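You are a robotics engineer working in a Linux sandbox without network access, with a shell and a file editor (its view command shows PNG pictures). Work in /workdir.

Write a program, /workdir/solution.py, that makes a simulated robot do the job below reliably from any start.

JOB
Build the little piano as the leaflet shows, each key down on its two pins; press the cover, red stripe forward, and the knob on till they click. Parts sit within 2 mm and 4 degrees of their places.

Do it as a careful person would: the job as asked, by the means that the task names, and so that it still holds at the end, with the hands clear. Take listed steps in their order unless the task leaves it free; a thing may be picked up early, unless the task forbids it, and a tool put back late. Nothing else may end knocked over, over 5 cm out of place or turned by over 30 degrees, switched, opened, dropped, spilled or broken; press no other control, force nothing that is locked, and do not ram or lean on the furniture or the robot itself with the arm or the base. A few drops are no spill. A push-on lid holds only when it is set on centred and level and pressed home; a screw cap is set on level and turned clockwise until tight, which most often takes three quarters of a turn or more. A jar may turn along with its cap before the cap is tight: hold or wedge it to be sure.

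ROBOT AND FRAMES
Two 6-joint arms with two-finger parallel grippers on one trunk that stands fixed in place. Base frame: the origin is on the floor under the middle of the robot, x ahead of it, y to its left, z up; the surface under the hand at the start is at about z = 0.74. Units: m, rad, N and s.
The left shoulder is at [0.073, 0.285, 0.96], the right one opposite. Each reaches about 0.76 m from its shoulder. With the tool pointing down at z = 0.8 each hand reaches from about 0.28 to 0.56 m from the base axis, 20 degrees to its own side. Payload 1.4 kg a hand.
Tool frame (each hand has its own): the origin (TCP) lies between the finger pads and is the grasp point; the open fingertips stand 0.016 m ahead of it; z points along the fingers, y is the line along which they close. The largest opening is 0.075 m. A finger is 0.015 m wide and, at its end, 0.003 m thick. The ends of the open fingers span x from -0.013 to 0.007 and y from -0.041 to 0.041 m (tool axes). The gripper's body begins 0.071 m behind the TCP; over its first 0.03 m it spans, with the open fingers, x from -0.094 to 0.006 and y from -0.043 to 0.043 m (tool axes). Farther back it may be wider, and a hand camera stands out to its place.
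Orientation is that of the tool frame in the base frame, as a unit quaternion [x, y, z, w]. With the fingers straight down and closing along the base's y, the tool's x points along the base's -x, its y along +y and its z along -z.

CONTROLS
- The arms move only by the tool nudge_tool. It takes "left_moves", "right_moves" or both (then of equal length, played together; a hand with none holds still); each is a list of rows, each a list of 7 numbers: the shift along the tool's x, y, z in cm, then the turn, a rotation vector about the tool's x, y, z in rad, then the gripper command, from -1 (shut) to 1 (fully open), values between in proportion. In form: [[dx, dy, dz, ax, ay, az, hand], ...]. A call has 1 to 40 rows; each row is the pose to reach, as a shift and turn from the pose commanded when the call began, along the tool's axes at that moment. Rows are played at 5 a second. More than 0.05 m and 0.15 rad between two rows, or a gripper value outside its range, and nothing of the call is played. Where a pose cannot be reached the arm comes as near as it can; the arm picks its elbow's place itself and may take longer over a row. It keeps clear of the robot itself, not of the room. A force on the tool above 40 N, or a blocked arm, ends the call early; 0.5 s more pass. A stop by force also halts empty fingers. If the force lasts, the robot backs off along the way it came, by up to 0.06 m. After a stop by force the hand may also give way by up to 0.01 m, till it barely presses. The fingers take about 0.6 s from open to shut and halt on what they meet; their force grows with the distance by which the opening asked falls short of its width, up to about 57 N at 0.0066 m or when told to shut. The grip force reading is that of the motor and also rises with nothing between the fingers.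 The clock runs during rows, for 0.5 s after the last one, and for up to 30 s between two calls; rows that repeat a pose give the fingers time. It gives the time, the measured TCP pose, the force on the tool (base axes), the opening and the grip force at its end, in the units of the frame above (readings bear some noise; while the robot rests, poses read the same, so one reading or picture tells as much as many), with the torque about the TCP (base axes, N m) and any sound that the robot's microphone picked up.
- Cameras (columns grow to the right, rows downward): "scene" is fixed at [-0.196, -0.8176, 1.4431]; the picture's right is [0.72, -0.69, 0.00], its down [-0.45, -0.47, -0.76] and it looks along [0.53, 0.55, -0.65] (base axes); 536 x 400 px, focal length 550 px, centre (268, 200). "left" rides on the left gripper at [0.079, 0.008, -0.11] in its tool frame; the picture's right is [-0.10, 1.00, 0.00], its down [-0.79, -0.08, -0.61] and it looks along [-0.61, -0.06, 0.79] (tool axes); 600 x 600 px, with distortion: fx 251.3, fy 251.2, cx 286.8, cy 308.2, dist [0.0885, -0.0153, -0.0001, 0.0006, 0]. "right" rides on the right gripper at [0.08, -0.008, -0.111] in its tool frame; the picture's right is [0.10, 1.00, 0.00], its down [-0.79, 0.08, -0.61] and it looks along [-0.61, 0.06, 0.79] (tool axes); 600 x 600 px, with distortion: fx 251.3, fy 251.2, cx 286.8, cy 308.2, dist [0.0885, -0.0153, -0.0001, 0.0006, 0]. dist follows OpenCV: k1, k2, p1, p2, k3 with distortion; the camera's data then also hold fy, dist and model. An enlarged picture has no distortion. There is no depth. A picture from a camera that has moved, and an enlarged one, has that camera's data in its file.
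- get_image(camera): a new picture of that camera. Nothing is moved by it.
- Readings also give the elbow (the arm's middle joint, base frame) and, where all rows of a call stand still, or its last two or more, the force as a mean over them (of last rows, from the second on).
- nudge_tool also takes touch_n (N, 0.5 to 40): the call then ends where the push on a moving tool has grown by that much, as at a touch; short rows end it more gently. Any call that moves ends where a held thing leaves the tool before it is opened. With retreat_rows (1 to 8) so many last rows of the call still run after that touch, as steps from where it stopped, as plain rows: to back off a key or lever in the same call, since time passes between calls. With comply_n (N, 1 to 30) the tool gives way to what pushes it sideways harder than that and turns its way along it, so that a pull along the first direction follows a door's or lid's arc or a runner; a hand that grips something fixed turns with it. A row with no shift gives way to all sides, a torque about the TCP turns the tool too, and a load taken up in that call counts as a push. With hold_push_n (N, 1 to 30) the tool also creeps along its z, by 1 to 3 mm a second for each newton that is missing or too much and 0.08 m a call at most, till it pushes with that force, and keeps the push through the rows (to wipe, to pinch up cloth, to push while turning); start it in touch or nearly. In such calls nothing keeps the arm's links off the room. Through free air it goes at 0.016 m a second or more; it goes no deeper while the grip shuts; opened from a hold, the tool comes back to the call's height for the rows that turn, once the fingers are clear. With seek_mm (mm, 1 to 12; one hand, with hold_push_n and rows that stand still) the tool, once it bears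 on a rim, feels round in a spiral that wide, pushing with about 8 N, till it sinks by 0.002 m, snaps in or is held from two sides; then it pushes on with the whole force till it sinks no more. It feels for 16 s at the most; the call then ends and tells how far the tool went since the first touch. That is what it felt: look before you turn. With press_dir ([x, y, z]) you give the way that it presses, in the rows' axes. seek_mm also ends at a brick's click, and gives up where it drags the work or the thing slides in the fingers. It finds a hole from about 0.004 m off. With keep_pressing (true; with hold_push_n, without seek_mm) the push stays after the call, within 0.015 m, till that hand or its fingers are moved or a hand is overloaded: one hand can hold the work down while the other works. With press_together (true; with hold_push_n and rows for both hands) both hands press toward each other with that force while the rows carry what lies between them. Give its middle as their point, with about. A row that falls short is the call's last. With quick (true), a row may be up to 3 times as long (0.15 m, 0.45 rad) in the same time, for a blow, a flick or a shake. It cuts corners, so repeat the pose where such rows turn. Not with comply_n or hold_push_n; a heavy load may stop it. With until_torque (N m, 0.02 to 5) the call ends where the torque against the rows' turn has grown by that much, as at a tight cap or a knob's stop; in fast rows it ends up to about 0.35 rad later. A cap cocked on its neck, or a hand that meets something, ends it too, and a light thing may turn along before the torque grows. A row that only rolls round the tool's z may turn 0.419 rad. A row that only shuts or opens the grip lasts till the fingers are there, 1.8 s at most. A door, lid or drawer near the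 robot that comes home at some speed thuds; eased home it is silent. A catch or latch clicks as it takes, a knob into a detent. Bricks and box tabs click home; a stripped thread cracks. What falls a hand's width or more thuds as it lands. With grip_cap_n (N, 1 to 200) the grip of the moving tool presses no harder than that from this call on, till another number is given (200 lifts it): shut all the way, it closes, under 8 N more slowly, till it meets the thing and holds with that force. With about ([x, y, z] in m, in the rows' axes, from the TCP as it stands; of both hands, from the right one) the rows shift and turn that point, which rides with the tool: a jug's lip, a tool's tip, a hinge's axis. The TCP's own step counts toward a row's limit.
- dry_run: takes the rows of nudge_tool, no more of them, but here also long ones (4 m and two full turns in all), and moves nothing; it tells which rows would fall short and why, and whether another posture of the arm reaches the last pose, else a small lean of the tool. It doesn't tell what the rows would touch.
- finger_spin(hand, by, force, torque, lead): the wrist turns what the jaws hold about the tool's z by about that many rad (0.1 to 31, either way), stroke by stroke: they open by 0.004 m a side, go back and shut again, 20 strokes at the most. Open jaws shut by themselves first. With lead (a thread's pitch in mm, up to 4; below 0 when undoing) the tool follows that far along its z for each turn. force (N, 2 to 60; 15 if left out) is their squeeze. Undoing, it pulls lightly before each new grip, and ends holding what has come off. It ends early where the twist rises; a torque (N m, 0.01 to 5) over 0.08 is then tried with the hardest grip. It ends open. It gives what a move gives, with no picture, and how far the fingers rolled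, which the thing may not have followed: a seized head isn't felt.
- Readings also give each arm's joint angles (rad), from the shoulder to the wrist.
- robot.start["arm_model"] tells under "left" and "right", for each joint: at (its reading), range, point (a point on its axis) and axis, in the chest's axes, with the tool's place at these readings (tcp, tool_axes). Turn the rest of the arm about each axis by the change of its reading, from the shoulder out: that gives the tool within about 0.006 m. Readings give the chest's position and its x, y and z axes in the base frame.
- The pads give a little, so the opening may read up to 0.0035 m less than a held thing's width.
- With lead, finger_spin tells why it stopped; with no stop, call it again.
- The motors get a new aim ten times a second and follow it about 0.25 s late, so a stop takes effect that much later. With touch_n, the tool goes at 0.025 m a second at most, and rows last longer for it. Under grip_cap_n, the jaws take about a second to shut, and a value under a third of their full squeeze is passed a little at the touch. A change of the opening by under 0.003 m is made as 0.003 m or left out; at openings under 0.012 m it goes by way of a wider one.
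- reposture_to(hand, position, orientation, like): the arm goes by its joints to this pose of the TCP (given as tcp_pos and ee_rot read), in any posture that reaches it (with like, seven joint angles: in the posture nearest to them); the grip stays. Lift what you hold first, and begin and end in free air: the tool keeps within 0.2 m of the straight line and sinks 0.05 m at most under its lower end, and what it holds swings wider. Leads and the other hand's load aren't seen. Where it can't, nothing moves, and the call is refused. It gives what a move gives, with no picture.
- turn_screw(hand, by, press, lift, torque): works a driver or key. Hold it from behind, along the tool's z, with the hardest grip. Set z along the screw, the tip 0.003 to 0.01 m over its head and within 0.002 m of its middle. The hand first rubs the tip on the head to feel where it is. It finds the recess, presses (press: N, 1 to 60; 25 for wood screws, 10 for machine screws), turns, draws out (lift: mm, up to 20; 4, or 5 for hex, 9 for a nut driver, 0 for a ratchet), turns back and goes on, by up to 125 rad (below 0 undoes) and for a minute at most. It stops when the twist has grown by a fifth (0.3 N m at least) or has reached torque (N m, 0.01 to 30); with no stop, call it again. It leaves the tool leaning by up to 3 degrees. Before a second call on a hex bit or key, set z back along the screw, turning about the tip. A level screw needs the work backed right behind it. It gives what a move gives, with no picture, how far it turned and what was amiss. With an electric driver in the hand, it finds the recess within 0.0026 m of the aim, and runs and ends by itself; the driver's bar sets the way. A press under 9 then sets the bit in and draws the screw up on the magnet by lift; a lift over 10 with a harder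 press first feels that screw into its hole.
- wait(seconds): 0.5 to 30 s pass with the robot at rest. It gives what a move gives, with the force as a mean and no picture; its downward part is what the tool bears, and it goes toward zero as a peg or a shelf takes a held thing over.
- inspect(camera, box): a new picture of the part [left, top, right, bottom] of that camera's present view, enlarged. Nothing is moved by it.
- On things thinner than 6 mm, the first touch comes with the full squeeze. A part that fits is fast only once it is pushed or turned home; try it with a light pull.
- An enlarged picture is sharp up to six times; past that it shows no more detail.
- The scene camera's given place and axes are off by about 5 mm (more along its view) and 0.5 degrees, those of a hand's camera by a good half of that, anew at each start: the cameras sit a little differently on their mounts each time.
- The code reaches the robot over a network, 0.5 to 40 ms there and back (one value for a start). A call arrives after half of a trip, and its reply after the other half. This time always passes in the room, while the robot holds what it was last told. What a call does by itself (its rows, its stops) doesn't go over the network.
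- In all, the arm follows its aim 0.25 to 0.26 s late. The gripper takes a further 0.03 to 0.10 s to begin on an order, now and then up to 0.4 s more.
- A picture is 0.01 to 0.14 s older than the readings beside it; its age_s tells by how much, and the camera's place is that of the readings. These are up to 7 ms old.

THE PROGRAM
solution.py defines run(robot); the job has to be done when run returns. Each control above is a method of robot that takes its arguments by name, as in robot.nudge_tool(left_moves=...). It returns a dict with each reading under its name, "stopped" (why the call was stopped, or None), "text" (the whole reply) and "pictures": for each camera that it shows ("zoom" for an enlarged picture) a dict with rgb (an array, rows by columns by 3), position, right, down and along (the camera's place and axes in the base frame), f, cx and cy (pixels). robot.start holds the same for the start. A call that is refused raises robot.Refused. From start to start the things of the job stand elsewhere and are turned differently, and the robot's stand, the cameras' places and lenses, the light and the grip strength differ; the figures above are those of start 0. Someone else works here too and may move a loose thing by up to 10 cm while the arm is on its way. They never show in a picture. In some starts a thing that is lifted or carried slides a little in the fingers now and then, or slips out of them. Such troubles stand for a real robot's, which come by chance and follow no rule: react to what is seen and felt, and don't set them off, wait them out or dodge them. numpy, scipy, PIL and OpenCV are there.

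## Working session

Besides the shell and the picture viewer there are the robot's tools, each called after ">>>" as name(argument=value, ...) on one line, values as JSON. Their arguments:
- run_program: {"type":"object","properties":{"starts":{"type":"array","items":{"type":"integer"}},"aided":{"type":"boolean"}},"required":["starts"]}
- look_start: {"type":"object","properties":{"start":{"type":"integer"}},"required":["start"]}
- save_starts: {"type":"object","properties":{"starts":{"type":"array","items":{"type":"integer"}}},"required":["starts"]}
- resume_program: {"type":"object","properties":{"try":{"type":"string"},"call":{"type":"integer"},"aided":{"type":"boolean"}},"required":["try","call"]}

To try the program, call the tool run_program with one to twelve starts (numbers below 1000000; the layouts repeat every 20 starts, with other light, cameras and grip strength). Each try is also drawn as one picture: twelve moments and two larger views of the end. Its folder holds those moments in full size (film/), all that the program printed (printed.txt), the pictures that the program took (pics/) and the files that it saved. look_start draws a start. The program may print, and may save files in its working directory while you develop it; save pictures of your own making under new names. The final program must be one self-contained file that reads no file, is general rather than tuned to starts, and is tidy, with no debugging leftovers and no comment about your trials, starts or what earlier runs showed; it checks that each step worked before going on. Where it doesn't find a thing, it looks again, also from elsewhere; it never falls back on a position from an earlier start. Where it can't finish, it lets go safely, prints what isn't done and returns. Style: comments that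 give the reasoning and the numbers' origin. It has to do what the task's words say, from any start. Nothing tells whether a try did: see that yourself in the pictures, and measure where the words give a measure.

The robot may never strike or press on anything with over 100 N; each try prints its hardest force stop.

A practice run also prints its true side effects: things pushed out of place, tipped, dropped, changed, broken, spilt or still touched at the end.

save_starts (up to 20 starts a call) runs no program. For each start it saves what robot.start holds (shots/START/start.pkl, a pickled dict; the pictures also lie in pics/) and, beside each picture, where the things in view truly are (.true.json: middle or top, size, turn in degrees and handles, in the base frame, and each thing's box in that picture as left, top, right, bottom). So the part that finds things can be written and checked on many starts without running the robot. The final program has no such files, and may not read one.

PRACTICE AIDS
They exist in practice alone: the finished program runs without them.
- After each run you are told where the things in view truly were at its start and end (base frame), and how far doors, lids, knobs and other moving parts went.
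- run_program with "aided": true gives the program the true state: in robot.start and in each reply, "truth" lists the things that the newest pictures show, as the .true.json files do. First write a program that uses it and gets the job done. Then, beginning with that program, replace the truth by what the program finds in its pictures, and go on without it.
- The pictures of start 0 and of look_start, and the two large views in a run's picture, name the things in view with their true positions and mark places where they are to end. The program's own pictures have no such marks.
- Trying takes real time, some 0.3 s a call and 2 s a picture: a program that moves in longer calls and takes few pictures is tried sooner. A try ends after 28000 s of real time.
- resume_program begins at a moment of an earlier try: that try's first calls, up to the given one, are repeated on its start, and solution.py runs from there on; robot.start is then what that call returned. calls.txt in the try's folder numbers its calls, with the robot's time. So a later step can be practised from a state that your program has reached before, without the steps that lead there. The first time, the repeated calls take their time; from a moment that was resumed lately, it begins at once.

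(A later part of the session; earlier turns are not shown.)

```bash
cd /workdir; cat src/c_fit.py
```

```text
# ----------------------------------------------------------------------------------------
# Finding the pose of a known shape from its edges
# ----------------------------------------------------------------------------------------

# The things' usual colours in the hand cameras. Only the steps between them are looked for,
# so the light may differ. FLOOR is whatever a thing lies on, and is read from the picture.
COLOURS = np.array([
    (0, 0, 0), (52, 78, 125), (140, 42, 46), (52, 115, 62), (215, 213, 205), (36, 34, 33),
    (205, 105, 45), (200, 62, 62), (40, 40, 40), (120, 120, 120), (40, 38, 36),
    (175, 72, 70), (198, 127, 82), (214, 190, 75), (88, 143, 92), (82, 156, 168), (74, 93, 166),
    (126, 78, 161)], float)
FLOOR, BLUE, FELT, BOARD, WHITE, BLACK, ORANGE, STRIPE, GRIPPER, STEEL, GLOSS, NOTE = range(12)
SIDE_SHADE = 0.6            # upright faces get about this share of the light
# Brightness and two colour differences; brightness counts half, since shadows change it too.
OPPONENT = np.array([[0.29, 0.29, 0.29], [0.71, -0.71, 0], [0.41, 0.41, -0.82]]).T


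def tone(rgb):
    return np.log(rgb + 12) @ OPPONENT


def tint(rgb):
    """The colour differences alone, in which a lamp's white reflection does not show."""
    return rgb @ (OPPONENT * [0, 0.025, 0.025])


def box(x0, x1, y0, y1, z0, z1):
    return np.array([(x, y, z) for x in (x0, x1) for y in (y0, y1) for z in (z0, z1)], float)


def drum(x, y, radius, z0, z1, sides=12):
    """An upright prism whose sides touch the circle."""
    angles, r = np.arange(sides) * 2 * math.pi / sides, radius / math.cos(math.pi / sides)
    return np.array([(x + r * math.cos(a), y + r * math.sin(a), z) for a in angles for z in (z0, z1)])


class Shape:
    """A thing made of convex solids, with points spread along their edges."""

    def __init__(self, step):
        self.step, self.solids, self.edges = step, [], np.zeros((0, 10))

    def add(self, corners, colour, rounded=0., edges="all"):
        """Adds the hull of corners, grown by rounded. edges: "all", "top" or "none"."""
        hull = ConvexHull(corners)
        normals = [hull.equations[:, :3]]
        top = corners[:, 2].max() - 1e-6
        rows = [self.edges]
        for i, neighbours in enumerate(hull.neighbors):
            for k, j in enumerate(neighbours):
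                n1, n2 = hull.equations[i, :3], hull.equations[j, :3]
                if j < i or n1 @ n2 > 0.9999:
                    continue
                a, b = corners[np.delete(hull.simplices[i], k)]
                if rounded:
                    normals.append([unit(n1 + n2)])
                if edges == "all" or edges == "top" and min(a[2], b[2]) > top:
                    length = np.linalg.norm(b - a)      # short edges tell much, so they get more points
                    count = max(1, round(length / self.step), min(10, round(2 * length / self.step)))
                    rows.append([[*(a + (b - a) * t), *unit(b - a), *unit(n1 + n2), rounded]
                                 for t in (np.arange(count) + 0.5) / count])
        normals = np.unique(np.vstack(normals).round(6), axis=0)
        paints = 2 * colour + ((normals[:, 2] < 0.5) & (not rounded) & (edges == "all"))
        reach = (corners @ normals.T).max(0) + rounded
        self.solids.append((corners + rounded * np.sign(corners - corners.mean(0)), normals, reach, paints))
        self.edges = np.vstack(rows)
        return self

    @property
    def corners(self):
        return np.vstack([solid[0] for solid in self.solids])


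def merged(body):
    """One shape for the search, from a list of (shape, shift)."""
    whole = Shape(1.)
    whole.solids = [(corners + P[:3, 3], normals, reach + normals @ P[:3, 3], paints)
                    for shape, P in body for corners, normals, reach, paints in shape.solids]
    return whole


def cast(scene, points):
    """Depth and paint of what the camera sees towards each point; scene: (shape, pose) pairs."""
    rays = points / points[:, 2:]
    u, v = rays[:, 0].copy(), rays[:, 1].copy()
    depth, paint = np.full(len(rays), 1e9), np.full(len(rays), 2 * FLOOR)
    for shape, T in scene:
        eye = inv(T)[:3, 3]
        for corners, normals, reach, paints in shape.solids:
            c = apply(T, corners)
            if c[:, 2].max() < 1:
                continue
            i = np.arange(len(rays))
            if c[:, 2].min() > 1:
                c = c[:, :2] / c[:, 2:]
                low, high = c.min(0), c.max(0)
                i = i[(u > low[0]) & (u < high[0]) & (v > low[1]) & (v < high[1])]
                if not len(i):
                    continue
            slope = rays[i] @ (T[:3, :3] @ normals.T) + 1e-12
            t = (reach - normals @ eye) / slope
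            entries = np.where(slope < 0, t, -1e9)
            entry = entries.max(1)
            hit = (entry < np.where(slope > 0, t, 1e9).min(1)) & (entry > 0) & (entry < depth[i])
            depth[i[hit]], paint[i[hit]] = entry[hit], paints[entries[hit].argmax(1)]
    return depth, paint


class EdgeMatch:
    """Where the edges that a body should show lie in one picture.

    body is a list of (shape, pose in the body) and T its pose in the camera; others are the
    things around it. Each edge is looked for up to reach pixels to either side.
    """

    def __init__(self, picture, body, T, others, reach):
        placed = [(shape, T @ P) for shape, P in body]
        X, along, out, radius = (np.vstack(column) for column in zip(*[
            (apply(P, s.edges[:, :3]), s.edges[:, 3:6] @ P[:3, :3].T, s.edges[:, 6:9] @ P[:3, :3].T,
             s.edges[:, 9:]) for s, P in placed]))
        across = unit(np.cross(along, X))
        across *= np.where((across * out).sum(1) < 0, -1, 1)[:, None]
        X = X + radius * across             # the outline of a rounded edge
        i = np.flatnonzero((X[:, 2] > 25) & picture.inside(picture.pixels(X), 8))

        # An edge counts if nothing hides it and each of its sides shows one paint for 3 pixels.
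        pixel = X[i, 2:] / picture.focal[0]
        near, far = np.maximum(1.2 * pixel, 0.4) * across[i], np.maximum(3 * pixel, 0.8) * across[i]
        depth, paint = cast(placed + others, np.vstack([X[i] + d for d in (0, -near, near, -far, far)]))
        paint = paint.reshape(5, -1)
        clean = ((depth[:len(i)] > X[i, 2] - 1.5 - 2 * radius[i, 0]) & (paint[1] != paint[2])
                 & (paint[1] == paint[3]) & (paint[2] == paint[4]))
        i, inner, outer = i[clean], paint[1, clean], paint[2, clean]
        self.expected, self.index, self.facing, self.found = 0, i[:0], np.zeros((0, 2)), np.zeros(0, bool)
        self.rows, self.offsets, self.points = np.zeros((0, 6)), np.zeros(0), np.zeros((0, 3))
        if len(i) < 3:
            return
        X, along, across = X[i], along[i], across[i]
        at = picture.pixels(X)
        tangent = picture.pixels(X + along) - at
        normal = unit(tangent[:, ::-1] * [-1, 1])
        gain = ((picture.pixels(X + 0.2 * across) - at) * normal).sum(1) / 0.2      # pixels per mm
        normal, gain = normal * np.sign(gain)[:, None], np.abs(gain)
        tangent = unit(tangent) * np.clip(0.4 * np.linalg.norm(tangent, axis=1), 0.5, 2)[:, None]
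        steps = np.arange(-int(reach) - 5., int(reach) + 6)
        line = at[:, None] + normal[:, None] * steps[:, None]
        profile = sum(picture.colours(line + k * tangent[:, None]) for k in (-2, -1, 0, 1, 2)) / 5

        tones = tone(np.stack([COLOURS, SIDE_SHADE * COLOURS], 1).reshape(-1, 3))
        wanted = tones[inner] - tones[outer]
        on_floor = outer == 2 * FLOOR
        if on_floor.any():
            floor = tone(profile[on_floor, -2:].mean(1))
            local, usual = tones[inner[on_floor]] - floor, tones[inner[on_floor]] - np.median(floor, axis=0)
            wanted[on_floor] = np.where(np.linalg.norm(local, axis=1, keepdims=True) > 0.3, local, usual)
        contrast = np.linalg.norm(wanted, axis=1)

        t = tone(profile)
        seen = (t[:, :-4] + t[:, 1:-3] - t[:, 3:-1] - t[:, 4:]) / 2
        strength = (seen * unit(wanted)[:, None]).sum(2)
        # A glossy top may mirror a lamp and be of any grey, so any step will do at its edge.
        shiny = (inner == 2 * GLOSS) | (outer == 2 * GLOSS)
        strength[shiny], contrast[shiny] = np.linalg.norm(seen[shiny], axis=2), 0.7
        peak = (strength[:, 3:-3] >= strength[:, 2:-4]) & (strength[:, 3:-3] >= strength[:, 4:-2])
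        likeness = np.maximum(strength / (np.linalg.norm(seen, axis=2) + 1e-6), 0)
        merit = (np.minimum(strength / (0.5 * contrast[:, None] + 1e-6), 1) * likeness ** 2)[:, 3:-3] * peak
        best = (merit * (1 - 0.4 * (steps[5:-5] / (reach + 1)) ** 2)).argmax(1)
        n = np.arange(len(i))
        usable = contrast > 0.3
        found = usable & (merit[n, best] > 0.3)
        # A fold may not show at all, nor a white key's shaded side against a tray.
        usable &= found | ((inner // 2 != outer // 2) & (inner != 2 * WHITE + 1))

        # To a fraction of a pixel: the middle of the slope between the two colours.
        window = profile[n[:, None], best[:, None] + np.arange(2, 9)]
        level = (window * (window[:, :2].sum(1) - window[:, -2:].sum(1))[:, None]).sum(2)
        slope = np.maximum(level[:, :-1] - level[:, 1:], 0) ** 2
        offsets = steps[5:-5][best] + slope @ np.arange(-2.5, 3) / (slope.sum(1) + 1e-9)

        points, across = apply(inv(T), X), across @ T[:3, :3]
        self.rows = (gain[:, None] * np.hstack([across, np.cross(points, across)]))[found]
        self.offsets, self.points, self.index = offsets[found], points[found], i[found]
        self.facing = unit(across[usable, :2]) ** 2
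        self.expected, self.at, self.normal, self.found = usable.sum(), at[usable], normal[usable], found[usable]


class Fit:
    """The pose in the camera at which a body's edges fit the pictures best.

    guess is where it is thought to be; spread tells how well (mm along and rad about the body's
    axes, at the point pivot). The search narrows by the steps of reaches, given in pixels of
    the plain view.
    """

    def __init__(self, pictures, body, guess, spread, others, reaches, pivot=(0, 0, 0), start=None):
        centre = shift(*pivot)
        body = [(shape, inv(centre) @ P) for shape, P in body]
        prior = np.diag(1 / np.array(spread, float) ** 2)
        guess = guess @ centre
        T = guess if start is None else start @ centre
        for reach in reaches:
            self.matches = [EdgeMatch(p, body, T, others, reach * p.scale ** min(1, 0.3 + reach / 8))
                            for p in pictures]
            reach *= max(p.scale for p in pictures) ** min(1, 0.3 + reach / 8)
            rows = np.vstack([m.rows for m in self.matches])
            offsets = np.concatenate([m.offsets for m in self.matches])
            pull, move = prior @ untwist(inv(T) @ guess), np.zeros(6)
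            # Errors along an edge go together, so that a point is worth about one pixel.
            for scale in np.geomspace(reach, max(0.45, reach / 6), 6):
                weights = 1 / (1 + ((offsets - rows @ move) / scale) ** 2) ** 2 / max(1., reach / 3) ** 2
                information = rows.T @ (rows * weights[:, None]) + prior
                move = np.linalg.solve(information, rows.T @ (weights * offsets) + pull)
            T = T @ twist(move)
        self.pose, self.covariance = T @ inv(centre), np.linalg.inv(information)
        # A long thing fits along its sides wherever it is slid, so the score is the share of
        # edge points met among those across x or among those across y, whichever is less.
        facing = np.vstack([m.facing for m in self.matches])
        met = np.concatenate([m.found for m in self.matches])
        met[met] = np.abs(offsets - rows @ move) < np.maximum(1.2, 0.35 * np.linalg.norm(rows[:, :3], axis=1))
        self.shares = facing[met].sum(0) / (facing.sum(0) + 4)
        self.score, self.expected = self.shares.min(), len(met)


class Pattern:
    """How a shape looks from above on a plain floor, to be searched for at every turn."""

    def __init__(self, shape, cell, turns, span=2 * math.pi, border=9., look=tone):
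        self.look = look
        low, high = shape.corners.min(0), shape.corners.max(0)
        self.middle, self.size, self.cell = (low + high) / 2, (high - low) / 2, cell
        self.yaws = np.arange(turns) * span / turns
        n = math.ceil((np.linalg.norm((high - low)[:2]) / 2 + border) / cell)
        grid = np.stack(np.meshgrid(*[np.arange(-n, n + 1.) * cell] * 2, [0]), -1).reshape(-1, 3)
        colours = COLOURS.copy()
        colours[FLOOR] = (135, 128, 98)
        self.kernels = []
        for yaw in self.yaws:
            T = turn(x=math.pi) @ shift(z=-5000) @ turn(z=yaw) @ shift(*-self.middle)
            paint = cast([(shape, T)], grid * [1, -1, 1] + [0, 0, 5000])[1].reshape(2 * n + 1, -1)
            disc = cv2.getStructuringElement(cv2.MORPH_ELLIPSE, (2 * round(border / cell) + 1,) * 2)
            mask = cv2.dilate((paint > 1).astype(np.float32), disc)
            look = cv2.GaussianBlur(self.look(colours[paint // 2]).astype(np.float32), (0, 0), 1.)
            look = (look - look[mask > 0].mean(0)) * mask[..., None]
            self.kernels.append((mask, look / np.linalg.norm(look)))

    def search(self, picture, camera, blockers, centre, radius, count, least):
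        """The best places within radius of the floor's point centre, by normalised correlation.

        Gives (score, pose) pairs, in the frame in which camera and centre are given.
        """
        extent = radius + self.cell * (len(self.kernels[0][0]) // 2)
        ticks = np.arange(-extent, extent, self.cell)
        world = np.stack(np.meshgrid(ticks, ticks, [self.middle[2]]), -1)[:, :, 0] + centre
        points = apply(inv(camera), world)
        pixels = picture.pixels(points)
        seen = (points[..., 2] > 40) & picture.inside(pixels, 1)
        seen[seen] = cast(blockers, points[seen])[1] == 2 * FLOOR
        if seen.sum() < 100:
            return []
        look = self.look(picture.colours(pixels)).astype(np.float32)
        look[~seen] = np.median(look[seen], axis=0)
        look = cv2.GaussianBlur(look - look[seen].mean(0), (0, 0), 0.8)
        stack = np.dstack([look, (look ** 2).sum(2)])
        scores = []
        for mask, kernel in self.kernels:
            sums = cv2.filter2D(stack, -1, mask, borderType=cv2.BORDER_CONSTANT)
            energy = sums[..., 3] - (sums[..., :3] ** 2).sum(2) / mask.sum()
            product = sum(cv2.filter2D(look[..., c], -1, kernel[..., c], borderType=cv2.BORDER_CONSTANT)
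                          for c in range(3))
            scores.append(product / np.sqrt(np.maximum(energy, 0) + 0.01 * mask.sum()))
        best, which = np.max(scores, axis=0), np.argmax(scores, axis=0)
        best[~seen | (np.hypot(ticks, ticks[:, None]) > radius)] = 0
        places = []
        while len(places) < count and best.max() > least:
            at = np.unravel_index(best.argmax(), best.shape)
            T = flat(*world[at], self.yaws[which[at]]) @ shift(*-self.middle)
            places.append((best[at], T))
            local = apply(inv(T), world) - self.middle
            best[(np.abs(local[..., :2]) < np.maximum(0.8 * self.size[:2], 11)).all(2)] = 0
        return places
```

```bash
cd /workdir; cat src/d_things.py src/e_arm.py
```

```text
# ----------------------------------------------------------------------------------------
# The things. Their measures were taken from close-ups with the hand cameras.
# ----------------------------------------------------------------------------------------

LEVEL = 744.                # the trays' floors and the bed on its feet are 4 mm above the table


def bed_shape():
    """The origin lies on its underside, below the middle of the key row; y points to the rear."""
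    bed = Shape(4.)
    for block in ((-139.8, -95, -90.8, 92, 0, 35), (95, 107.8, -90.8, 92, 0, 35),       # cheeks
                  (-131, 103, 80, 92, 0, 35), (-131, 103, -90.8, 87, 0, 14)):           # back wall, floor
        bed.add(box(*(np.array(block) + [2, -2] * 3)), BLUE, rounded=2.)
    bed.add(box(-94, 94, -76, -18, 13, 15.3), FELT, edges="top")
    bed.add(box(-94, 94, 52, 75, 13, 15.3), FELT, edges="top")
    bed.add(box(-94, 94, -8, 40, 13, 14.5), BOARD, edges="top")
    for k in range(8):
        bed.add(drum((k - 3.5) * 23.5, -83, 4, 13, 14.1, 8), NOTE + k % 7, edges="top")
    return bed


def finger_shape(side):
    """A finger with its pad at y = 0; side is 1 or -1. Levels: z, far x, pad's y, back's y."""
    levels = [np.array([(x, side * y, z) for x in (far, 6) for y in (pad, back)])
              for z, far, pad, back in ((16, -4.4, 0, 2.8), (8.7, -11.7, 0, 4.2), (-10.8, -28.3, 0.6, 7.6),
                                        (-40, -49.6, 2, 19.8), (-60, -62, 2, 28))]
    finger = Shape(1.)
    for i in range(4):
        finger.add(np.vstack(levels[i:i + 2]), GRIPPER, edges="all" if i < 3 else "none")
    return finger


FINGERS = finger_shape(1), finger_shape(-1)
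PALM = (Shape(1.).add(box(-94, 13, -66, 66, -85, -53), GRIPPER, edges="none")
        .add(box(-94, 13, -45, 45, -200, -85), GRIPPER, edges="none"))


def gripper(opening):
    return [(FINGERS[0], shift(y=opening / 2)), (FINGERS[1], shift(y=-opening / 2)), (PALM, np.eye(4))]


PITCH = 23.5                # of the white keys. C to E share their rear width by fifths, F to B by sevenths.
HEAD_X = (np.arange(8) - 3.5) * PITCH
FIFTH, SEVENTH = 3 * PITCH / 5, 4 * PITCH / 7
TAIL_X = np.r_[-4 * PITCH + FIFTH * np.array([0.5, 2.5, 4.5]),
               -PITCH + SEVENTH * np.array([0.5, 2.5, 4.5, 6.5]), HEAD_X[7]]
TAIL_WIDTH = np.array([FIFTH] * 3 + [SEVENTH] * 4 + [PITCH])
SHARP_X = np.r_[-4 * PITCH + FIFTH * np.array([1.5, 3.5]), -PITCH + SEVENTH * np.array([1.5, 3.5, 5.5])]


KEY_LEVEL, KEY_HEIGHT, CHEEK_TOP = 15.3, 16., 35.       # the keys rest on felt
REAR_PIN, FRONT_PIN, SHARP_PIN = 64., -60., -26.        # the pins' y
LABEL_Y = -74.2
REAR_TIP, FRONT_TIP, PEG_TIP, SHAFT_TIP = 36., 26.7, 44., 46.


class Part:
    """A kind of loose part. Its frame has the origin on its underside, and y toward the rear.

    holes: x and y of each hole, and how far its pin stands above the part's seat.
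    hold: the point between the fingertips when it is gripped; width: its width there.
    beside: the top of what lies under the fingers at its seat, in the bed's frame.
    """

    def __init__(self, name, shape, holes, hold, width, beside):
        self.name, self.shape, self.hold, self.width, self.beside = name, shape, np.array(hold, float), width, beside
        self.holes, self.pins = np.array(holes) * [1, 1, 0], np.array(holes)[:, 2]
        self.body = [(shape, np.eye(4))]
        self.low, self.high = shape.corners.min(0), shape.corners.max(0)
        self.middle, self.size = (self.low + self.high) / 2, self.high - self.low
        self.round = len(holes) == 1
        self.long_axis = np.eye(3)[0 if self.size[0] > 100 else 1]
        self.outline = np.array([(x, y, 0) for x in np.linspace(self.low[0], self.high[0], 2 + int(self.size[0] / 15))
                                 for y in np.linspace(self.low[1], self.high[1], 2 + int(self.size[1] / 15))])


def white_key(k, name):
    """The origin lies on the tail's middle line. Neighbours are 1.1 mm apart."""
    head, tail, x = (PITCH - 1.1) / 2, (TAIL_WIDTH[k] - 1.1) / 2, HEAD_X[k] - TAIL_X[k]
    top = KEY_HEIGHT
    shape = Shape(2.5).add(box(x - head, x + head, -88, -40.3, 0, top), WHITE)
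    shape.add(box(-tail, tail, -41, 77, 0, top), WHITE)
    shape.add(drum(x, LABEL_Y, 8, top - 1, top + 0.05, 16), NOTE + k % 7, edges="top")
    shape.add(drum(0, REAR_PIN, 2.15, top - 1, top + 0.05, 8), BLACK, edges="top")
    holes = [(0, REAR_PIN, REAR_TIP - KEY_LEVEL), (x, FRONT_PIN, FRONT_TIP - KEY_LEVEL)]
    # C, F and top C go in beside a cheek or a tail, which leaves no room for a finger: they are
    # held near the top, so that the pins have hold of them before they are let go.
    beside = {0: CHEEK_TOP, 3: KEY_LEVEL + top, 7: CHEEK_TOP}.get(k, KEY_LEVEL)
    return Part(name, shape, holes, (0, 5, 9.5 if beside > KEY_LEVEL else 5), 2 * tail, beside)


def sharp_key():
    cap = np.vstack([box(-5.5, 5.5, -38.9, 47, 16, 16)[::2], box(-4.4, 4.4, -33, 47, 27.5, 27.5)[::2]])
    shape = Shape(2.).add(box(-6, 6, -39, 77, 0, KEY_HEIGHT), GLOSS).add(cap, GLOSS)
    shape.add(drum(0, REAR_PIN, 2.3, KEY_HEIGHT - 1, KEY_HEIGHT + 0.05, 20), BLACK, edges="top")
    holes = [(0, REAR_PIN, REAR_TIP - KEY_LEVEL), (0, SHARP_PIN, FRONT_TIP - KEY_LEVEL)]
    return Part("sharp", shape, holes, (0, 14, 10), 12., KEY_LEVEL + KEY_HEIGHT)


def key_cover():
    shape = Shape(3.).add(box(-108.5, 108.5, -19.7, 19.7, 0, 20.3), BLUE)
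    shape.add(box(-104.8, 104.8, -19.3, -13.3, 19, 20.35), STRIPE, edges="top")
    holes = [(x, 0, PEG_TIP - CHEEK_TOP) for x in (-101.5, 101.5)]
    return Part("cover", shape, holes, (0, 0, 10), 40., KEY_LEVEL + 27.5)


def volume_knob():
    rings = np.vstack([drum(0, 0, 11.9, 0, 0, 20)[::2], drum(0, 0, 11.4, 18, 18, 20)[::2]])
    return Part("knob", Shape(1.5).add(rings, ORANGE), [(0, 0, SHAFT_TIP - CHEEK_TOP)], (0, 0, 6), 23.5, CHEEK_TOP)


BED, BED_MIDDLE = bed_shape(), np.array([-16., 0, 0])
WHITES = [white_key(k, name) for k, name in enumerate(["C", "D", "E", "F", "G", "A", "B", "top C"])]
SHARP, COVER, KNOB = sharp_key(), key_cover(), volume_knob()
# The leaflet's order: each part with its seat in the bed's frame.
STEPS = ([(key, shift(x, 0, KEY_LEVEL)) for key, x in zip(WHITES, TAIL_X)]
         + [(SHARP, shift(x, 0, KEY_LEVEL)) for x in SHARP_X]
         + [(KNOB, shift(-117.6, -18, CHEEK_TOP)), (COVER, shift(0, 72, CHEEK_TOP))])


# ----------------------------------------------------------------------------------------
# The arms
# ----------------------------------------------------------------------------------------

# Link lengths and joint ranges as robot.start["arm_model"] gives them. Both arms are counted
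# alike here: joint 1 is the bearing of the arm's plane, joint 6 is 0 with the camera inward.
SHOULDER_OUT, UPPER_ARM, FOREARM, ELBOW_OUT, WRIST = 20., 264., 245., 60.1, 74.
HAND = (43.8, 0., 166.3)
LOW = np.array([-2.5, -1.53, 0.04, -1.53, -1.53, -2.05])
HIGH = np.array([2.5, 2.05, 3.05, 1.53, 1.53, 2.05])
FORE = math.hypot(FOREARM, ELBOW_OUT)
# The hand cameras' design places in the tool frame.
MOUNT = {"left": twist([80.05, 7.8, -111.5, -28.45 * DEG, -31.38 * DEG, 91.75 * DEG]),
         "right": twist([80.05, -7.8, -111.5, -30.58 * DEG, -27.75 * DEG, 81.07 * DEG])}
FULL_OPENING = 75.
CLEAR_HEIGHT = LEVEL + 100      # for the TCP: a held part then passes 15 mm over the finished piano
# How far each joint's command can move before the joint follows (rad), from its lag in slow moves.
DEAD_BAND = np.array([8, 24, 12, 12, 11, 11]) * 1e-3
SIDEWAYS = np.array([1, 0, 0, 0, -1, 1])        # joints that a lift does not move; so signed, they cancel


class Arm:
    def __init__(self, robot, side):
        self.robot, self.side = robot, side
        start, model = robot.start, robot.start["arm_model"][side]
        chest = 1000 * np.array(start["chest position"])
        self.base = chest + 1000 * np.array([*model["point"][0][:2], model["point"][1][2]])
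        self.offsets = np.zeros(6)          # true joint angles less the motors' readings
        self.mount = MOUNT[side].copy()
        self.sag = np.zeros(6)              # what the commands need beyond the dead bands
        self.grip = 1.
        self.part = self.grasp = None       # what it holds, and the tool's pose in that part's frame
        self.note(start)
        self.command = self.read.copy()

    # -- kinematics

    def forward(self, q):
        return (shift(*self.base) @ turn(z=q[0]) @ shift(SHOULDER_OUT) @ turn(y=q[1])
                @ shift(z=UPPER_ARM) @ turn(y=q[2]) @ shift(-ELBOW_OUT, 0, FOREARM) @ turn(y=q[3])
                @ shift(z=WRIST) @ turn(x=-q[4]) @ turn(z=q[5]) @ shift(*HAND))

    def solve(self, T):
        """Joint angles (elbow up) for a tool pose, and the shoulder's distance from joint 4."""
        x, z = T[:3, 0], T[:3, 2]
        wrist = T[:3, 3] - HAND[0] * x - HAND[2] * z - self.base
        q1 = math.atan2(wrist[1], wrist[0])
        c, s = math.cos(q1), math.sin(q1)
        lean = math.atan2(c * z[0] + s * z[1], z[2]) % (2 * math.pi)
        out = math.hypot(wrist[0], wrist[1]) - WRIST * math.sin(lean) - SHOULDER_OUT
        up = wrist[2] - WRIST * math.cos(lean)
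        span = math.hypot(out, up)
        L = min(max(span, 20.), UPPER_ARM + FORE - 1e-3)
        q2 = math.atan2(out, up) - math.acos((UPPER_ARM ** 2 + L * L - FORE ** 2) / (2 * UPPER_ARM * L))
        q3 = (math.acos((L * L - UPPER_ARM ** 2 - FORE ** 2) / (2 * UPPER_ARM * FORE))
              + math.atan2(ELBOW_OUT, FOREARM))
        q5 = math.asin(min(1., max(-1., c * z[1] - s * z[0])))
        u = (c * math.cos(lean), s * math.cos(lean), -math.sin(lean))
        y = T[:3, 1]
        q6 = math.atan2(-(y[0] * u[0] + y[1] * u[1] + y[2] * u[2]), x[0] * u[0] + x[1] * u[1] + x[2] * u[2])
        return np.array([q1, q2, q3, lean - q2 - q3, q5, q6]), span

    def joints(self, T):
        """The motor angles that truly bring the tool to T."""
        return self.solve(T)[0] - self.offsets

    def margin(self, T):
        """How much room the arm has to spare at T: 1 is plenty, below 0 is out of reach."""
        q, span = self.solve(T)
        q = q - self.offsets
        return min((510 - span) / 45, (min((q - LOW).min(), (HIGH - q).min()) - 0.06) / 0.2)

    def viewpoint(self, point, distance, roll=0., slant=0., least_lean=0.):
        """A pose within reach that has point in the middle of the picture's free half.

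        The tool leans outward as little as it can; roll turns the picture and slant looks from
        one side. None if there is no such pose.
        """
        bearing = math.atan2(point[1] - self.base[1], point[0] - self.base[0])
        sight = self.mount[:3, 3] + distance * unit([-0.25, 0, 1])
        for lean in np.arange(least_lean, 1., 0.07):
            T = (flat(*point, bearing) @ turn(y=math.pi - lean) @ turn(x=slant) @ turn(z=roll)
                 @ shift(*-sight))
            if self.margin(T) > 0.3:
                return T
        return None

    # -- readings

    def note(self, reply):
        side = self.side
        self.read = pose(Rotation.from_quat(reply[side + "_ee_rot"]).as_matrix(),
                         1000 * np.array(reply[side + "_tcp_pos"]))
        self.q = self.solve(self.read)[0]
        self.width = 1000 * reply[side + "_grip_width"]
        self.reply = reply
        return reply

    @property
    def tool(self):
        return self.forward(self.q + self.offsets)

    @property
    def camera(self):
        return self.tool @ self.mount

    @property
    def load(self):
        return [(self.part.shape, self.tool @ inv(self.grasp))] if self.part else []

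    def picture(self):
        return Picture(self.robot.get_image(camera=self.side)["pictures"][self.side])

    def enlarged(self, box):
        reply = self.robot.inspect(camera=self.side, box=[int(v) for v in box])
        return Picture(reply["pictures"]["zoom"])

    # -- moves

    def play(self, path, **options):
        """Runs through a list of motor angles; steps too long for one row are divided."""
        poses, q0 = [self.command], self.solve(self.command)[0]
        for q in np.clip(path, LOW, HIGH):
            step = untwist(inv(poses[-1]) @ self.forward(q))
            rows = math.ceil(max(np.linalg.norm(step[:3]) / 44, np.linalg.norm(step[3:]) / 0.135, 0.5))
            poses += [self.forward(q0 + (q - q0) * (i + 1) / rows) for i in range(rows)]
            q0 = q
        for i in range(1, len(poses), 40):
            rows = [[*map(float, untwist(inv(self.command) @ T) * [.1, .1, .1, 1, 1, 1]), self.grip]
                    for T in poses[i:i + 40]]
            reply = self.note(self.robot.nudge_tool(**{self.side + "_moves": rows}, **options))
            self.command = poses[i:i + 40][-1]
            if 'short' in reply['text'] or reply['stopped']: log('PLAY', self.side, reply['stopped'], reply['text'][:300])  #D
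            if reply["stopped"]:
                self.command = self.read.copy()
                break
        return reply

    def move(self, T, step=40.):
        """Goes to T by the joints, but never below the straight line; step is a row's length."""
        q0, q1 = self.solve(self.command)[0], self.joints(T)
        A, B = self.forward(q0), self.forward(q1)
        rows = math.ceil(max(1.1 * np.linalg.norm(B[:3, 3] - A[:3, 3]) / step,
                             np.abs(q1 - q0).max() / 0.11, 1))
        path = []
        for t in np.arange(1, rows + 1) / rows:
            P = self.forward(q0 + t * (q1 - q0))
            P[2, 3] = max(P[2, 3], A[2, 3] + t * (B[2, 3] - A[2, 3]))
            path.append(self.solve(P)[0])
        return self.play(path + [q1])

    def land(self, T, rise=14.):
        """Comes down onto T from a little above it.

        The joints stick and slip, so that small corrections fail. Arriving slowly, each joint
        from the same side every time, brings the tool within about a millimetre, and what is
        left over is learnt for the next landing.
        """
        q = self.joints(T)
        up = self.joints(shift(z=rise) @ T) - q
        side = np.where(SIDEWAYS, SIDEWAYS, np.sign(up))
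        way = side * np.maximum(np.abs(up), 0.014)
        end = q + self.sag - side * DEAD_BAND
        path = [end + way + 2 * side * DEAD_BAND] * 3
        path += [end + way * np.where(SIDEWAYS, max(0, 1.5 * t - 0.5), t) for t in np.linspace(1, 0, 9)]
        self.play(path + [end])
        self.sag = np.clip(self.sag + 0.6 * (q - self.q), -0.03, 0.03)

    def glide(self, T, step=2., **options):
        """Goes straight on to T; each joint that has to move is led by its dead band."""
        q, start = self.joints(T), self.tool
        moving = np.abs(q - self.q) > 0.003
        held, lead = self.solve(self.command)[0], self.sag + np.sign(q - self.q) * DEAD_BAND
        rows = max(2, math.ceil(np.linalg.norm(T[:3, 3] - start[:3, 3]) / step))
        path = [np.where(moving, self.joints(blend(start, T, i / rows)) + lead, held) for i in range(rows + 1)]
        return self.play(path + path[-1:], **options)

    def jaws(self, opening):
        self.grip = float(np.clip(2 * opening / FULL_OPENING - 1, -1, 1))
        return self.play([self.solve(self.command)[0]] * 4)

    def resume(self):
        """Makes the command known again after a stop or a press has changed it. Needs free air."""
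        reply = self.robot.reposture_to(
            hand=self.side, position=[float(v) for v in self.read[:3, 3] / 1000],
            orientation=[float(v) for v in Rotation.from_matrix(self.read[:3, :3]).as_quat()],
            like=[float(v) for v in self.reply[self.side + "_joint angles"]])
        self.command = self.read.copy()
        self.note(reply)


def downward(x, y, z, heading=0., pitch=0.):
    """A tool pose with the fingers down and the camera behind them, seen along heading.

    Pitch leans the fingers away from the camera's side.
    """
    return flat(x, y, z, heading) @ turn(y=math.pi) @ turn(y=-pitch)
```

```bash
cd /workdir; cat src/f_look.py src/g_bench.py
```

```text
# ----------------------------------------------------------------------------------------
# Looking
# ----------------------------------------------------------------------------------------

WIDE, NARROW = (12, 8, 5, 3, 2), (5, 3, 2)      # search widths of a fit, in pixels
GOOD = 0.55                                     # true fits meet well over half of their edges
WHITE_BAR = Pattern(Shape(9.).add(box(-8, 8, -88, 77, 0, 16), WHITE), 3., 45, math.pi)
DARK_BAR = Shape(9.).add(box(-7, 7, -39, 77, 0, 24), BLACK)
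PATTERNS = [(WHITE_BAR, WHITES), (Pattern(COVER.shape, 4., 60), [COVER]), (Pattern(KNOB.shape, 3., 1), [KNOB]),
            (Pattern(DARK_BAR, 3., 36, math.pi, look=tint), [SHARP]), (Pattern(DARK_BAR, 3., 36, math.pi), [SHARP])]


def reversed_pose(part, T):
    return T @ shift(*part.middle) @ turn(z=math.pi) @ shift(*-part.middle)


def covers(shape, T, point, margin):
    """Whether point lies over the outline of shape at T, grown by margin."""
    local = apply(inv(T), point)[..., :2]
    return ((local > shape.corners.min(0)[:2] - margin) & (local < shape.corners.max(0)[:2] + margin)).all(-1)


def hue(rgb):
    red_green, yellow_blue = rgb @ OPPONENT[:, 1:]
    return math.atan2(yellow_blue, red_green)


class Sighting:
    """A loose part that was seen. lead tells by how much it fitted better than the other way round."""

    def __init__(self, part, T, score):
        self.part, self.pose, self.score, self.lead, self.views = part, T, score, 1., 1

    @property
    def middle(self):
        return apply(self.pose, self.part.middle)

    @property
    def ends(self):
        return apply(self.pose, self.part.middle + np.outer([-0.45, 0.45], self.part.long_axis * self.part.size))


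class View:
    """What a hand camera shows from where it stands. Poses are in the base frame."""

    def __init__(self, arm):
        self.arm, self.camera, self.picture = arm, arm.camera, arm.picture()
        self.hand = [(shape, inv(arm.mount) @ P) for shape, P in gripper(arm.width)]

    def blockers(self, others):
        return self.hand + [(shape, inv(self.camera) @ P) for shape, P in others]

    def pixels(self, points):
        return self.picture.pixels(apply(inv(self.camera), points))

    def shows(self, points):
        local = apply(inv(self.camera), points)
        return (self.picture.inside(self.pixels(points), 6) & (local[:, 2] > 25)
                & (cast(self.hand, local)[0] > local[:, 2]))

    def close_up(self, points, margin=14):
        """An enlarged picture of the part of the view that holds points."""
        pixels = np.clip(self.pixels(points), 0, 600)
        half = np.clip(np.ptp(pixels, axis=0).max() / 2 + margin, 50, 220)
        middle = np.clip((pixels.min(0) + pixels.max(0)) / 2, half, 600 - half)
        return self.arm.enlarged(np.r_[middle - half, middle + half])

    def fit(self, body, guess, spread, others=(), reaches=WIDE, starts=((0, 0, 0),), pivot=(0, 0, 0), pictures=None):
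        """The best of the fits that begin at guess shifted by each of starts."""
        others, guess = self.blockers(others), inv(self.camera) @ guess
        best = None
        for start in starts:
            fit = Fit(pictures or [self.picture], body, guess, spread, others, reaches, pivot, guess @ shift(*start))
            if best is None or fit.score > best.score:
                best = fit
            if best.score > 0.85:
                break
        best.seen, best.pose = best.pose, self.camera @ best.pose
        return best

    def search(self, pattern, point, radius, count, least, others=()):
        return [T for _, T in pattern.search(self.picture, self.camera, self.blockers(others),
                                             np.array([*point[:2], LEVEL]), radius, count, least)]

    def find_bed(self, body, point, radius, others=()):
        """The best fit of the bed, with what is on it, among the likely places near point."""
        starts = [(0, 0, 0), (-10, 0, 0), (10, 0, 0)]
        places = self.search(Pattern(merged(body), 4., 48), point, radius, 2, 0.35, others)
        fits = [self.fit(body, T, [20, 20, 15, .08, .08, .1], others, (16, *WIDE), starts) for T in places]
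        return max((fit for fit in fits if fit.score > GOOD), key=lambda fit: fit.score, default=None)

    def read_label(self, T):
        """The white keys that may lie along the bar found at T, by their label, with their poses."""
        x, y = np.meshgrid(np.arange(-24., 25), np.arange(-110., 111))
        strip = self.picture.colours(self.pixels(apply(T, np.dstack([x, y + WHITE_BAR.middle[1], KEY_HEIGHT + 0 * x]))))
        r = np.hypot(*np.ogrid[-11:12, -11:12])
        disc, around = r < 7.5, (r > 8.5) & (r < 11)
        response = cv2.filter2D(strip.min(2), -1, around / around.sum() - disc / disc.sum())
        at = np.unravel_index(np.where((np.abs(y) > 40) & (np.abs(x) < 12), response, -999)[11:-11].argmax(),
                              (len(y) - 22, x.shape[1]))
        patch = strip[at[0]:at[0] + 23, at[1] - 11:at[1] + 12]
        colour = np.median(patch[disc & (r > 4.5)], axis=0) / (np.percentile(patch[r > 8.5], 80, axis=0) + 1)
        note = np.argmin([abs(wrap(hue(colour) - hue(c / COLOURS[WHITE]))) for c in COLOURS[NOTE:]])
        along = y[at[0] + 11, 0]
        label = T @ flat(x[0, at[1]], along + WHITE_BAR.middle[1], 0, math.pi * (along > 0))
        return [(key, label @ shift(-key.holes[1, 0], -LABEL_Y)) for key in WHITES[note::7]]

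    def fit_lying(self, part, guess, others=(), slides=(0,), pictures=None, reaches=WIDE):
        """Fits a part that lies about flat; one end may rest on a tray's rim, 5 mm higher."""
        spread = np.r_[8 + 12 * part.long_axis[:2], 3, 0.025, 0.025, 1e-3 if part.round else 0.08]
        fit = self.fit(part.body, guess, spread, others, reaches, np.outer(slides, part.long_axis), part.middle, pictures)
        return Sighting(part, fit.pose, fit.score)

    def examine(self, part, guess, others, slides):
        """Fits a part in a close-up; a sharp is tried both ways round."""
        pictures = [self.close_up(apply(guess, part.shape.corners))]
        ways = [guess, reversed_pose(part, guess)] if part is SHARP else [guess]
        tried = sorted((self.fit_lying(part, T, others, slides, pictures, (6, 4, 3, 2)) for T in ways),
                       key=lambda seen: -seen.score)
        if len(tried) > 1:
            tried[0].lead = tried[0].score - tried[1].score
        keep('examine', self, pictures, part.name, guess, tried[0].pose, [t.score for t in tried])  #D
        return tried[0]

    def is_bare(self, part, T):
        """Whether plain floor lies under part at T and 10 mm around it; None if that is not in view."""
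        grid = np.meshgrid(*[np.arange(low - 10, high + 11, 2.) for low, high in zip(part.low[:2], part.high[:2])], [0])
        points = apply(T, np.stack(grid, -1)[:, :, 0])
        if not self.shows(points[::3, ::3].reshape(-1, 3)).all():
            return None
        look = cv2.GaussianBlur(tone(self.picture.colours(self.pixels(points))), (0, 0), 1.)
        steps = [np.linalg.norm(d, axis=2).max() for d in (look[2:] - look[:-2], look[:, 2:] - look[:, :-2])]
        return max(steps) < 0.12            # a rim gives 0.2 or more; grain and soft shadows give less

    def loose_parts(self, point, radius, wanted, others):
        """Sightings of the wanted parts that lie wholly in view within radius of point."""
        found, failed = [], []
        for pattern, parts in PATTERNS:
            if not any(part in wanted for part in parts):
                continue
            for T in self.search(pattern, point, radius, 9 if parts[0] in (SHARP, WHITES[0]) else 3, 0.45, others):
                middle = apply(T, pattern.middle)
                if (any(covers(seen.part.shape, seen.pose, middle, 2) for seen in found)
                        or any(np.linalg.norm(middle - place) < 8 for place in failed)):
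                    continue
                if parts is WHITES:
                    tried = [self.fit_lying(key, P, others) for key, P in self.read_label(T)]
                elif parts[0] is COVER:
                    tried = [self.fit_lying(COVER, P, others, (0, -12, 12)) for P in (T, reversed_pose(COVER, T))]
                elif parts[0] is KNOB:
                    tried = [self.examine(KNOB, T, others, (0,))]
                elif self.shows(Sighting(SHARP, T, 0).ends).all():
                    tried = [self.examine(SHARP, T, others, (0, -7, 7, -14, 14))]
                else:
                    continue
                seen = max(tried, key=lambda seen: seen.score)
                if seen.score > GOOD and self.shows(seen.ends).all():
                    if not any(covers(other.part.shape, other.pose, seen.middle, 2) for other in found):
                        found.append(seen)
                elif parts[0] is SHARP:
                    failed.append(middle)
        return found


# ----------------------------------------------------------------------------------------
# Learning the robot's errors and where things lie
# ----------------------------------------------------------------------------------------

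class Stuck(Exception):
    """The job cannot go on."""


class Bench:
    """The two arms and what is known of the table."""

    def __init__(self, robot):
        self.arms = [Arm(robot, "left"), Arm(robot, "right")]
        self.bed = None                     # its pose in the base frame
        self.piano = [(BED, np.eye(4))]     # the bed and the parts that are on it
        self.loose = []                     # sightings
        self.far = math.inf                 # x beyond which the leaflet may stand

    @property
    def obstacles(self):
        return [(shape, self.bed @ P) for shape, P in self.piano]

    # -- getting about

    def rise(self, arm, height):
        """Lifts the tool straight up to height, or as far as it can go."""
        T = arm.tool
        lifts = [dz for dz in np.linspace(height - T[2, 3], 0, 6) if dz > 3 and arm.margin(shift(z=dz) @ T) > 0]
        if lifts:
            arm.move(shift(z=lifts[0]) @ T, 20.)

    def park(self, arm):
        rest = downward(260, math.copysign(430, arm.base[1]), 980)
        if np.linalg.norm(arm.tool[:3, 3] - rest[:3, 3]) > 50:
            self.rise(arm, CLEAR_HEIGHT)
            arm.move(rest)

    def go(self, arm, T):
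        """Brings arm to T, over everything on the table, with the other arm out of the way."""
        self.park(self.arms[arm is self.arms[0]])
        if np.linalg.norm((arm.tool - T)[:2, 3]) > 25:
            self.rise(arm, CLEAR_HEIGHT)
        arm.move(T)

    def look_at(self, point, distance=350., roll=0., slant=0., least_lean=0., arms=None):
        """A view of point from the nearer arm that can give one, or None."""
        for arm in sorted(arms or self.arms, key=lambda arm: np.linalg.norm(arm.base[:2] - point[:2])):
            T = arm.viewpoint((*point[:2], LEVEL + 10), distance, roll, slant, least_lean)
            if T is not None:
                self.go(arm, T)
                return View(arm)
        return None

    # -- the bed

    def seek_bed(self):
        """Looks for the bed where it was last, and then all over the room between the arms."""
        points = [(400, -30), (330, -150), (330, 100), (480, -150), (480, 100)]
        if self.bed is not None:
            points.insert(0, self.bed[:2, 3])
        for roll in (0., 0.7):
            for point in points:
                view = self.look_at(np.array(point), roll=roll)
                fit = view and view.find_bed(self.piano, point, 200, view.arm.load)
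                if fit:
                    self.bed = fit.pose
                    return
        raise Stuck("the key bed is not to be found")

    def fit_fingers(self, arm, close_ups):
        """The camera's true place on the hand, from the fingers' outlines. It is off by some mm."""
        guess, body = inv(MOUNT[arm.side]), gripper(arm.width)
        fits = [Fit(close_ups, body[:2], guess, [3, 3, 3, .005, .005, .005], [(PALM, guess)], (7, 5, 3, 2, 2),
                    MOUNT[arm.side][:3, 3], guess @ shift(dx, dy)) for dx in (-5, 0, 5) for dy in (-2, 2)]
        fit = max(fits, key=lambda fit: fit.shares.sum())
        log('fingers', arm.side, fit.shares * 100, brief(MOUNT[arm.side] @ fit.pose))  #D
        return inv(fit.pose)

    def bed_views(self, arm):
        """Motor angles with the bed's pose in the camera, from postures that differ in every joint."""
        views, close_ups = [], []
        for distance, roll, slant, lean in ((330, 0, 0, 0), (260, 0.8, 0.25, 0), (260, -0.8, -0.25, 0),
                                            (300, 0, 0, 0.5), (230, -1.2, 0, 0), (230, 1.2, 0, 0)):
            middle = apply(self.bed, BED_MIDDLE)
            view = self.look_at(middle, distance, roll, slant, lean, [arm])
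            fit = view and view.find_bed(self.piano, middle, 130)
            if fit:
                views.append((arm.q.copy(), fit.seen))
                self.bed = fit.pose
            if view and len(close_ups) < 4:
                close_ups.append(arm.enlarged((190, 230, 390, 430)))
            log('bed view', arm.side, fit and fit.score)  #D
        return views, self.fit_fingers(arm, close_ups)

    def calibrate(self):
        """Finds each joint's offset, such that all views of the bed agree on one level pose.

        The readings are up to 6 degrees off; afterwards the views agree within about a millimetre.
        If they do not, the bed has been moved in between, and they are taken again.
        """
        for _ in range(3):
            self.seek_bed()
            views, mounts = zip(*[self.bed_views(arm) for arm in self.arms])
            if min(map(len, views)) < 4:
                continue

            def mount(x, k):        # the fingers tell the turn less well than the place
                return mounts[k] @ shift(z=150) @ twist(x[10 + 12 * k:16 + 12 * k]) @ shift(z=-150)

            def misfits(x):
                bed = inv(flat(x[0], x[1], LEVEL + x[3], x[2]))
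                return np.array([untwist(bed @ arm.forward(q + x[4 + 12 * k:10 + 12 * k]) @ mount(x, k) @ seen)
                                 for k, arm in enumerate(self.arms) for q, seen in views[k]])

            spread = np.r_[1., ([0.04] * 6 + [0.5] * 3 + [0.006] * 3) * 2]
            x = least_squares(lambda x: np.r_[x[3:] / spread, (misfits(x) / [1.2, 1.2, 1, .004, .004, .004]).ravel()],
                              np.r_[self.bed[:2, 3], yaw_of(self.bed), np.zeros(25)], loss="soft_l1", x_scale="jac").x
            errors = np.linalg.norm(misfits(x)[:, :3], axis=1)
            log('calibrated', errors, x[3], x[4:10] * 1e3, x[16:22] * 1e3)  #D
            if np.sort(errors)[-2] < 4.5:
                for k, arm in enumerate(self.arms):
                    arm.offsets, arm.mount = x[4 + 12 * k:10 + 12 * k], mount(x, k)
                self.bed = flat(x[0], x[1], LEVEL + x[3], x[2])
                return
        raise Stuck("the views of the key bed do not agree")

    # -- the loose parts

    def enter(self, seen):
        """Notes a sighting. One at the same place from another view confirms it."""
        for old in self.loose:
            if old.part is seen.part and np.linalg.norm(old.middle - seen.middle) < 8:
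                self.loose.remove(old)
                seen.views += old.views
                if seen.part is SHARP:
                    seen.lead += math.copysign(old.lead, old.pose[:3, 1] @ seen.pose[:3, 1])
                    if seen.lead < 0:
                        seen.pose, seen.lead = old.pose, -seen.lead
                break
        self.loose.append(seen)

    def sightings(self, part):
        """Those seen from two places, which no picture on the leaflet can be; the surest first."""
        return sorted((seen for seen in self.loose if seen.part is part and seen.views > 1),
                      key=lambda seen: -seen.views - seen.score)

    def missing(self, parts):
        return [part for part in set(parts) if len(self.sightings(part)) < parts.count(part)]

    def survey(self, point, wanted, **viewpoint):
        view = self.look_at(np.array(point), **viewpoint)
        if view:
            found = view.loose_parts(point, 210, wanted, self.obstacles)
            log('survey', np.array(point), viewpoint, *['%s%d/%d' % (s.part.name, 100 * s.score, 100 * s.lead) for s in found])  #D
            keep('survey', view, [view.picture], point)  #D
            for seen in found:
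                self.enter(seen)

    def seek(self, parts, points):
        """Looks over points, then from other sides and at the rest of the table, till parts are found."""
        y = self.bed[1, 3]
        table = [(x, y + dy) for dy in (-300, 300, 0, -450, 450) for x in (320, 480)]
        for viewpoint in ({}, dict(roll=1.2, distance=320.), dict(roll=-1.2, distance=320.)):
            for point in points:
                if self.missing(parts):
                    self.survey(point, self.missing(parts), **viewpoint)
        for viewpoint in (dict(distance=300.), dict(roll=0.7, slant=0.2), dict(roll=-0.7, slant=-0.2)):
            for point in table:
                if self.missing(parts):
                    self.survey(point, self.missing(parts), **viewpoint)
        return not self.missing(parts)
```

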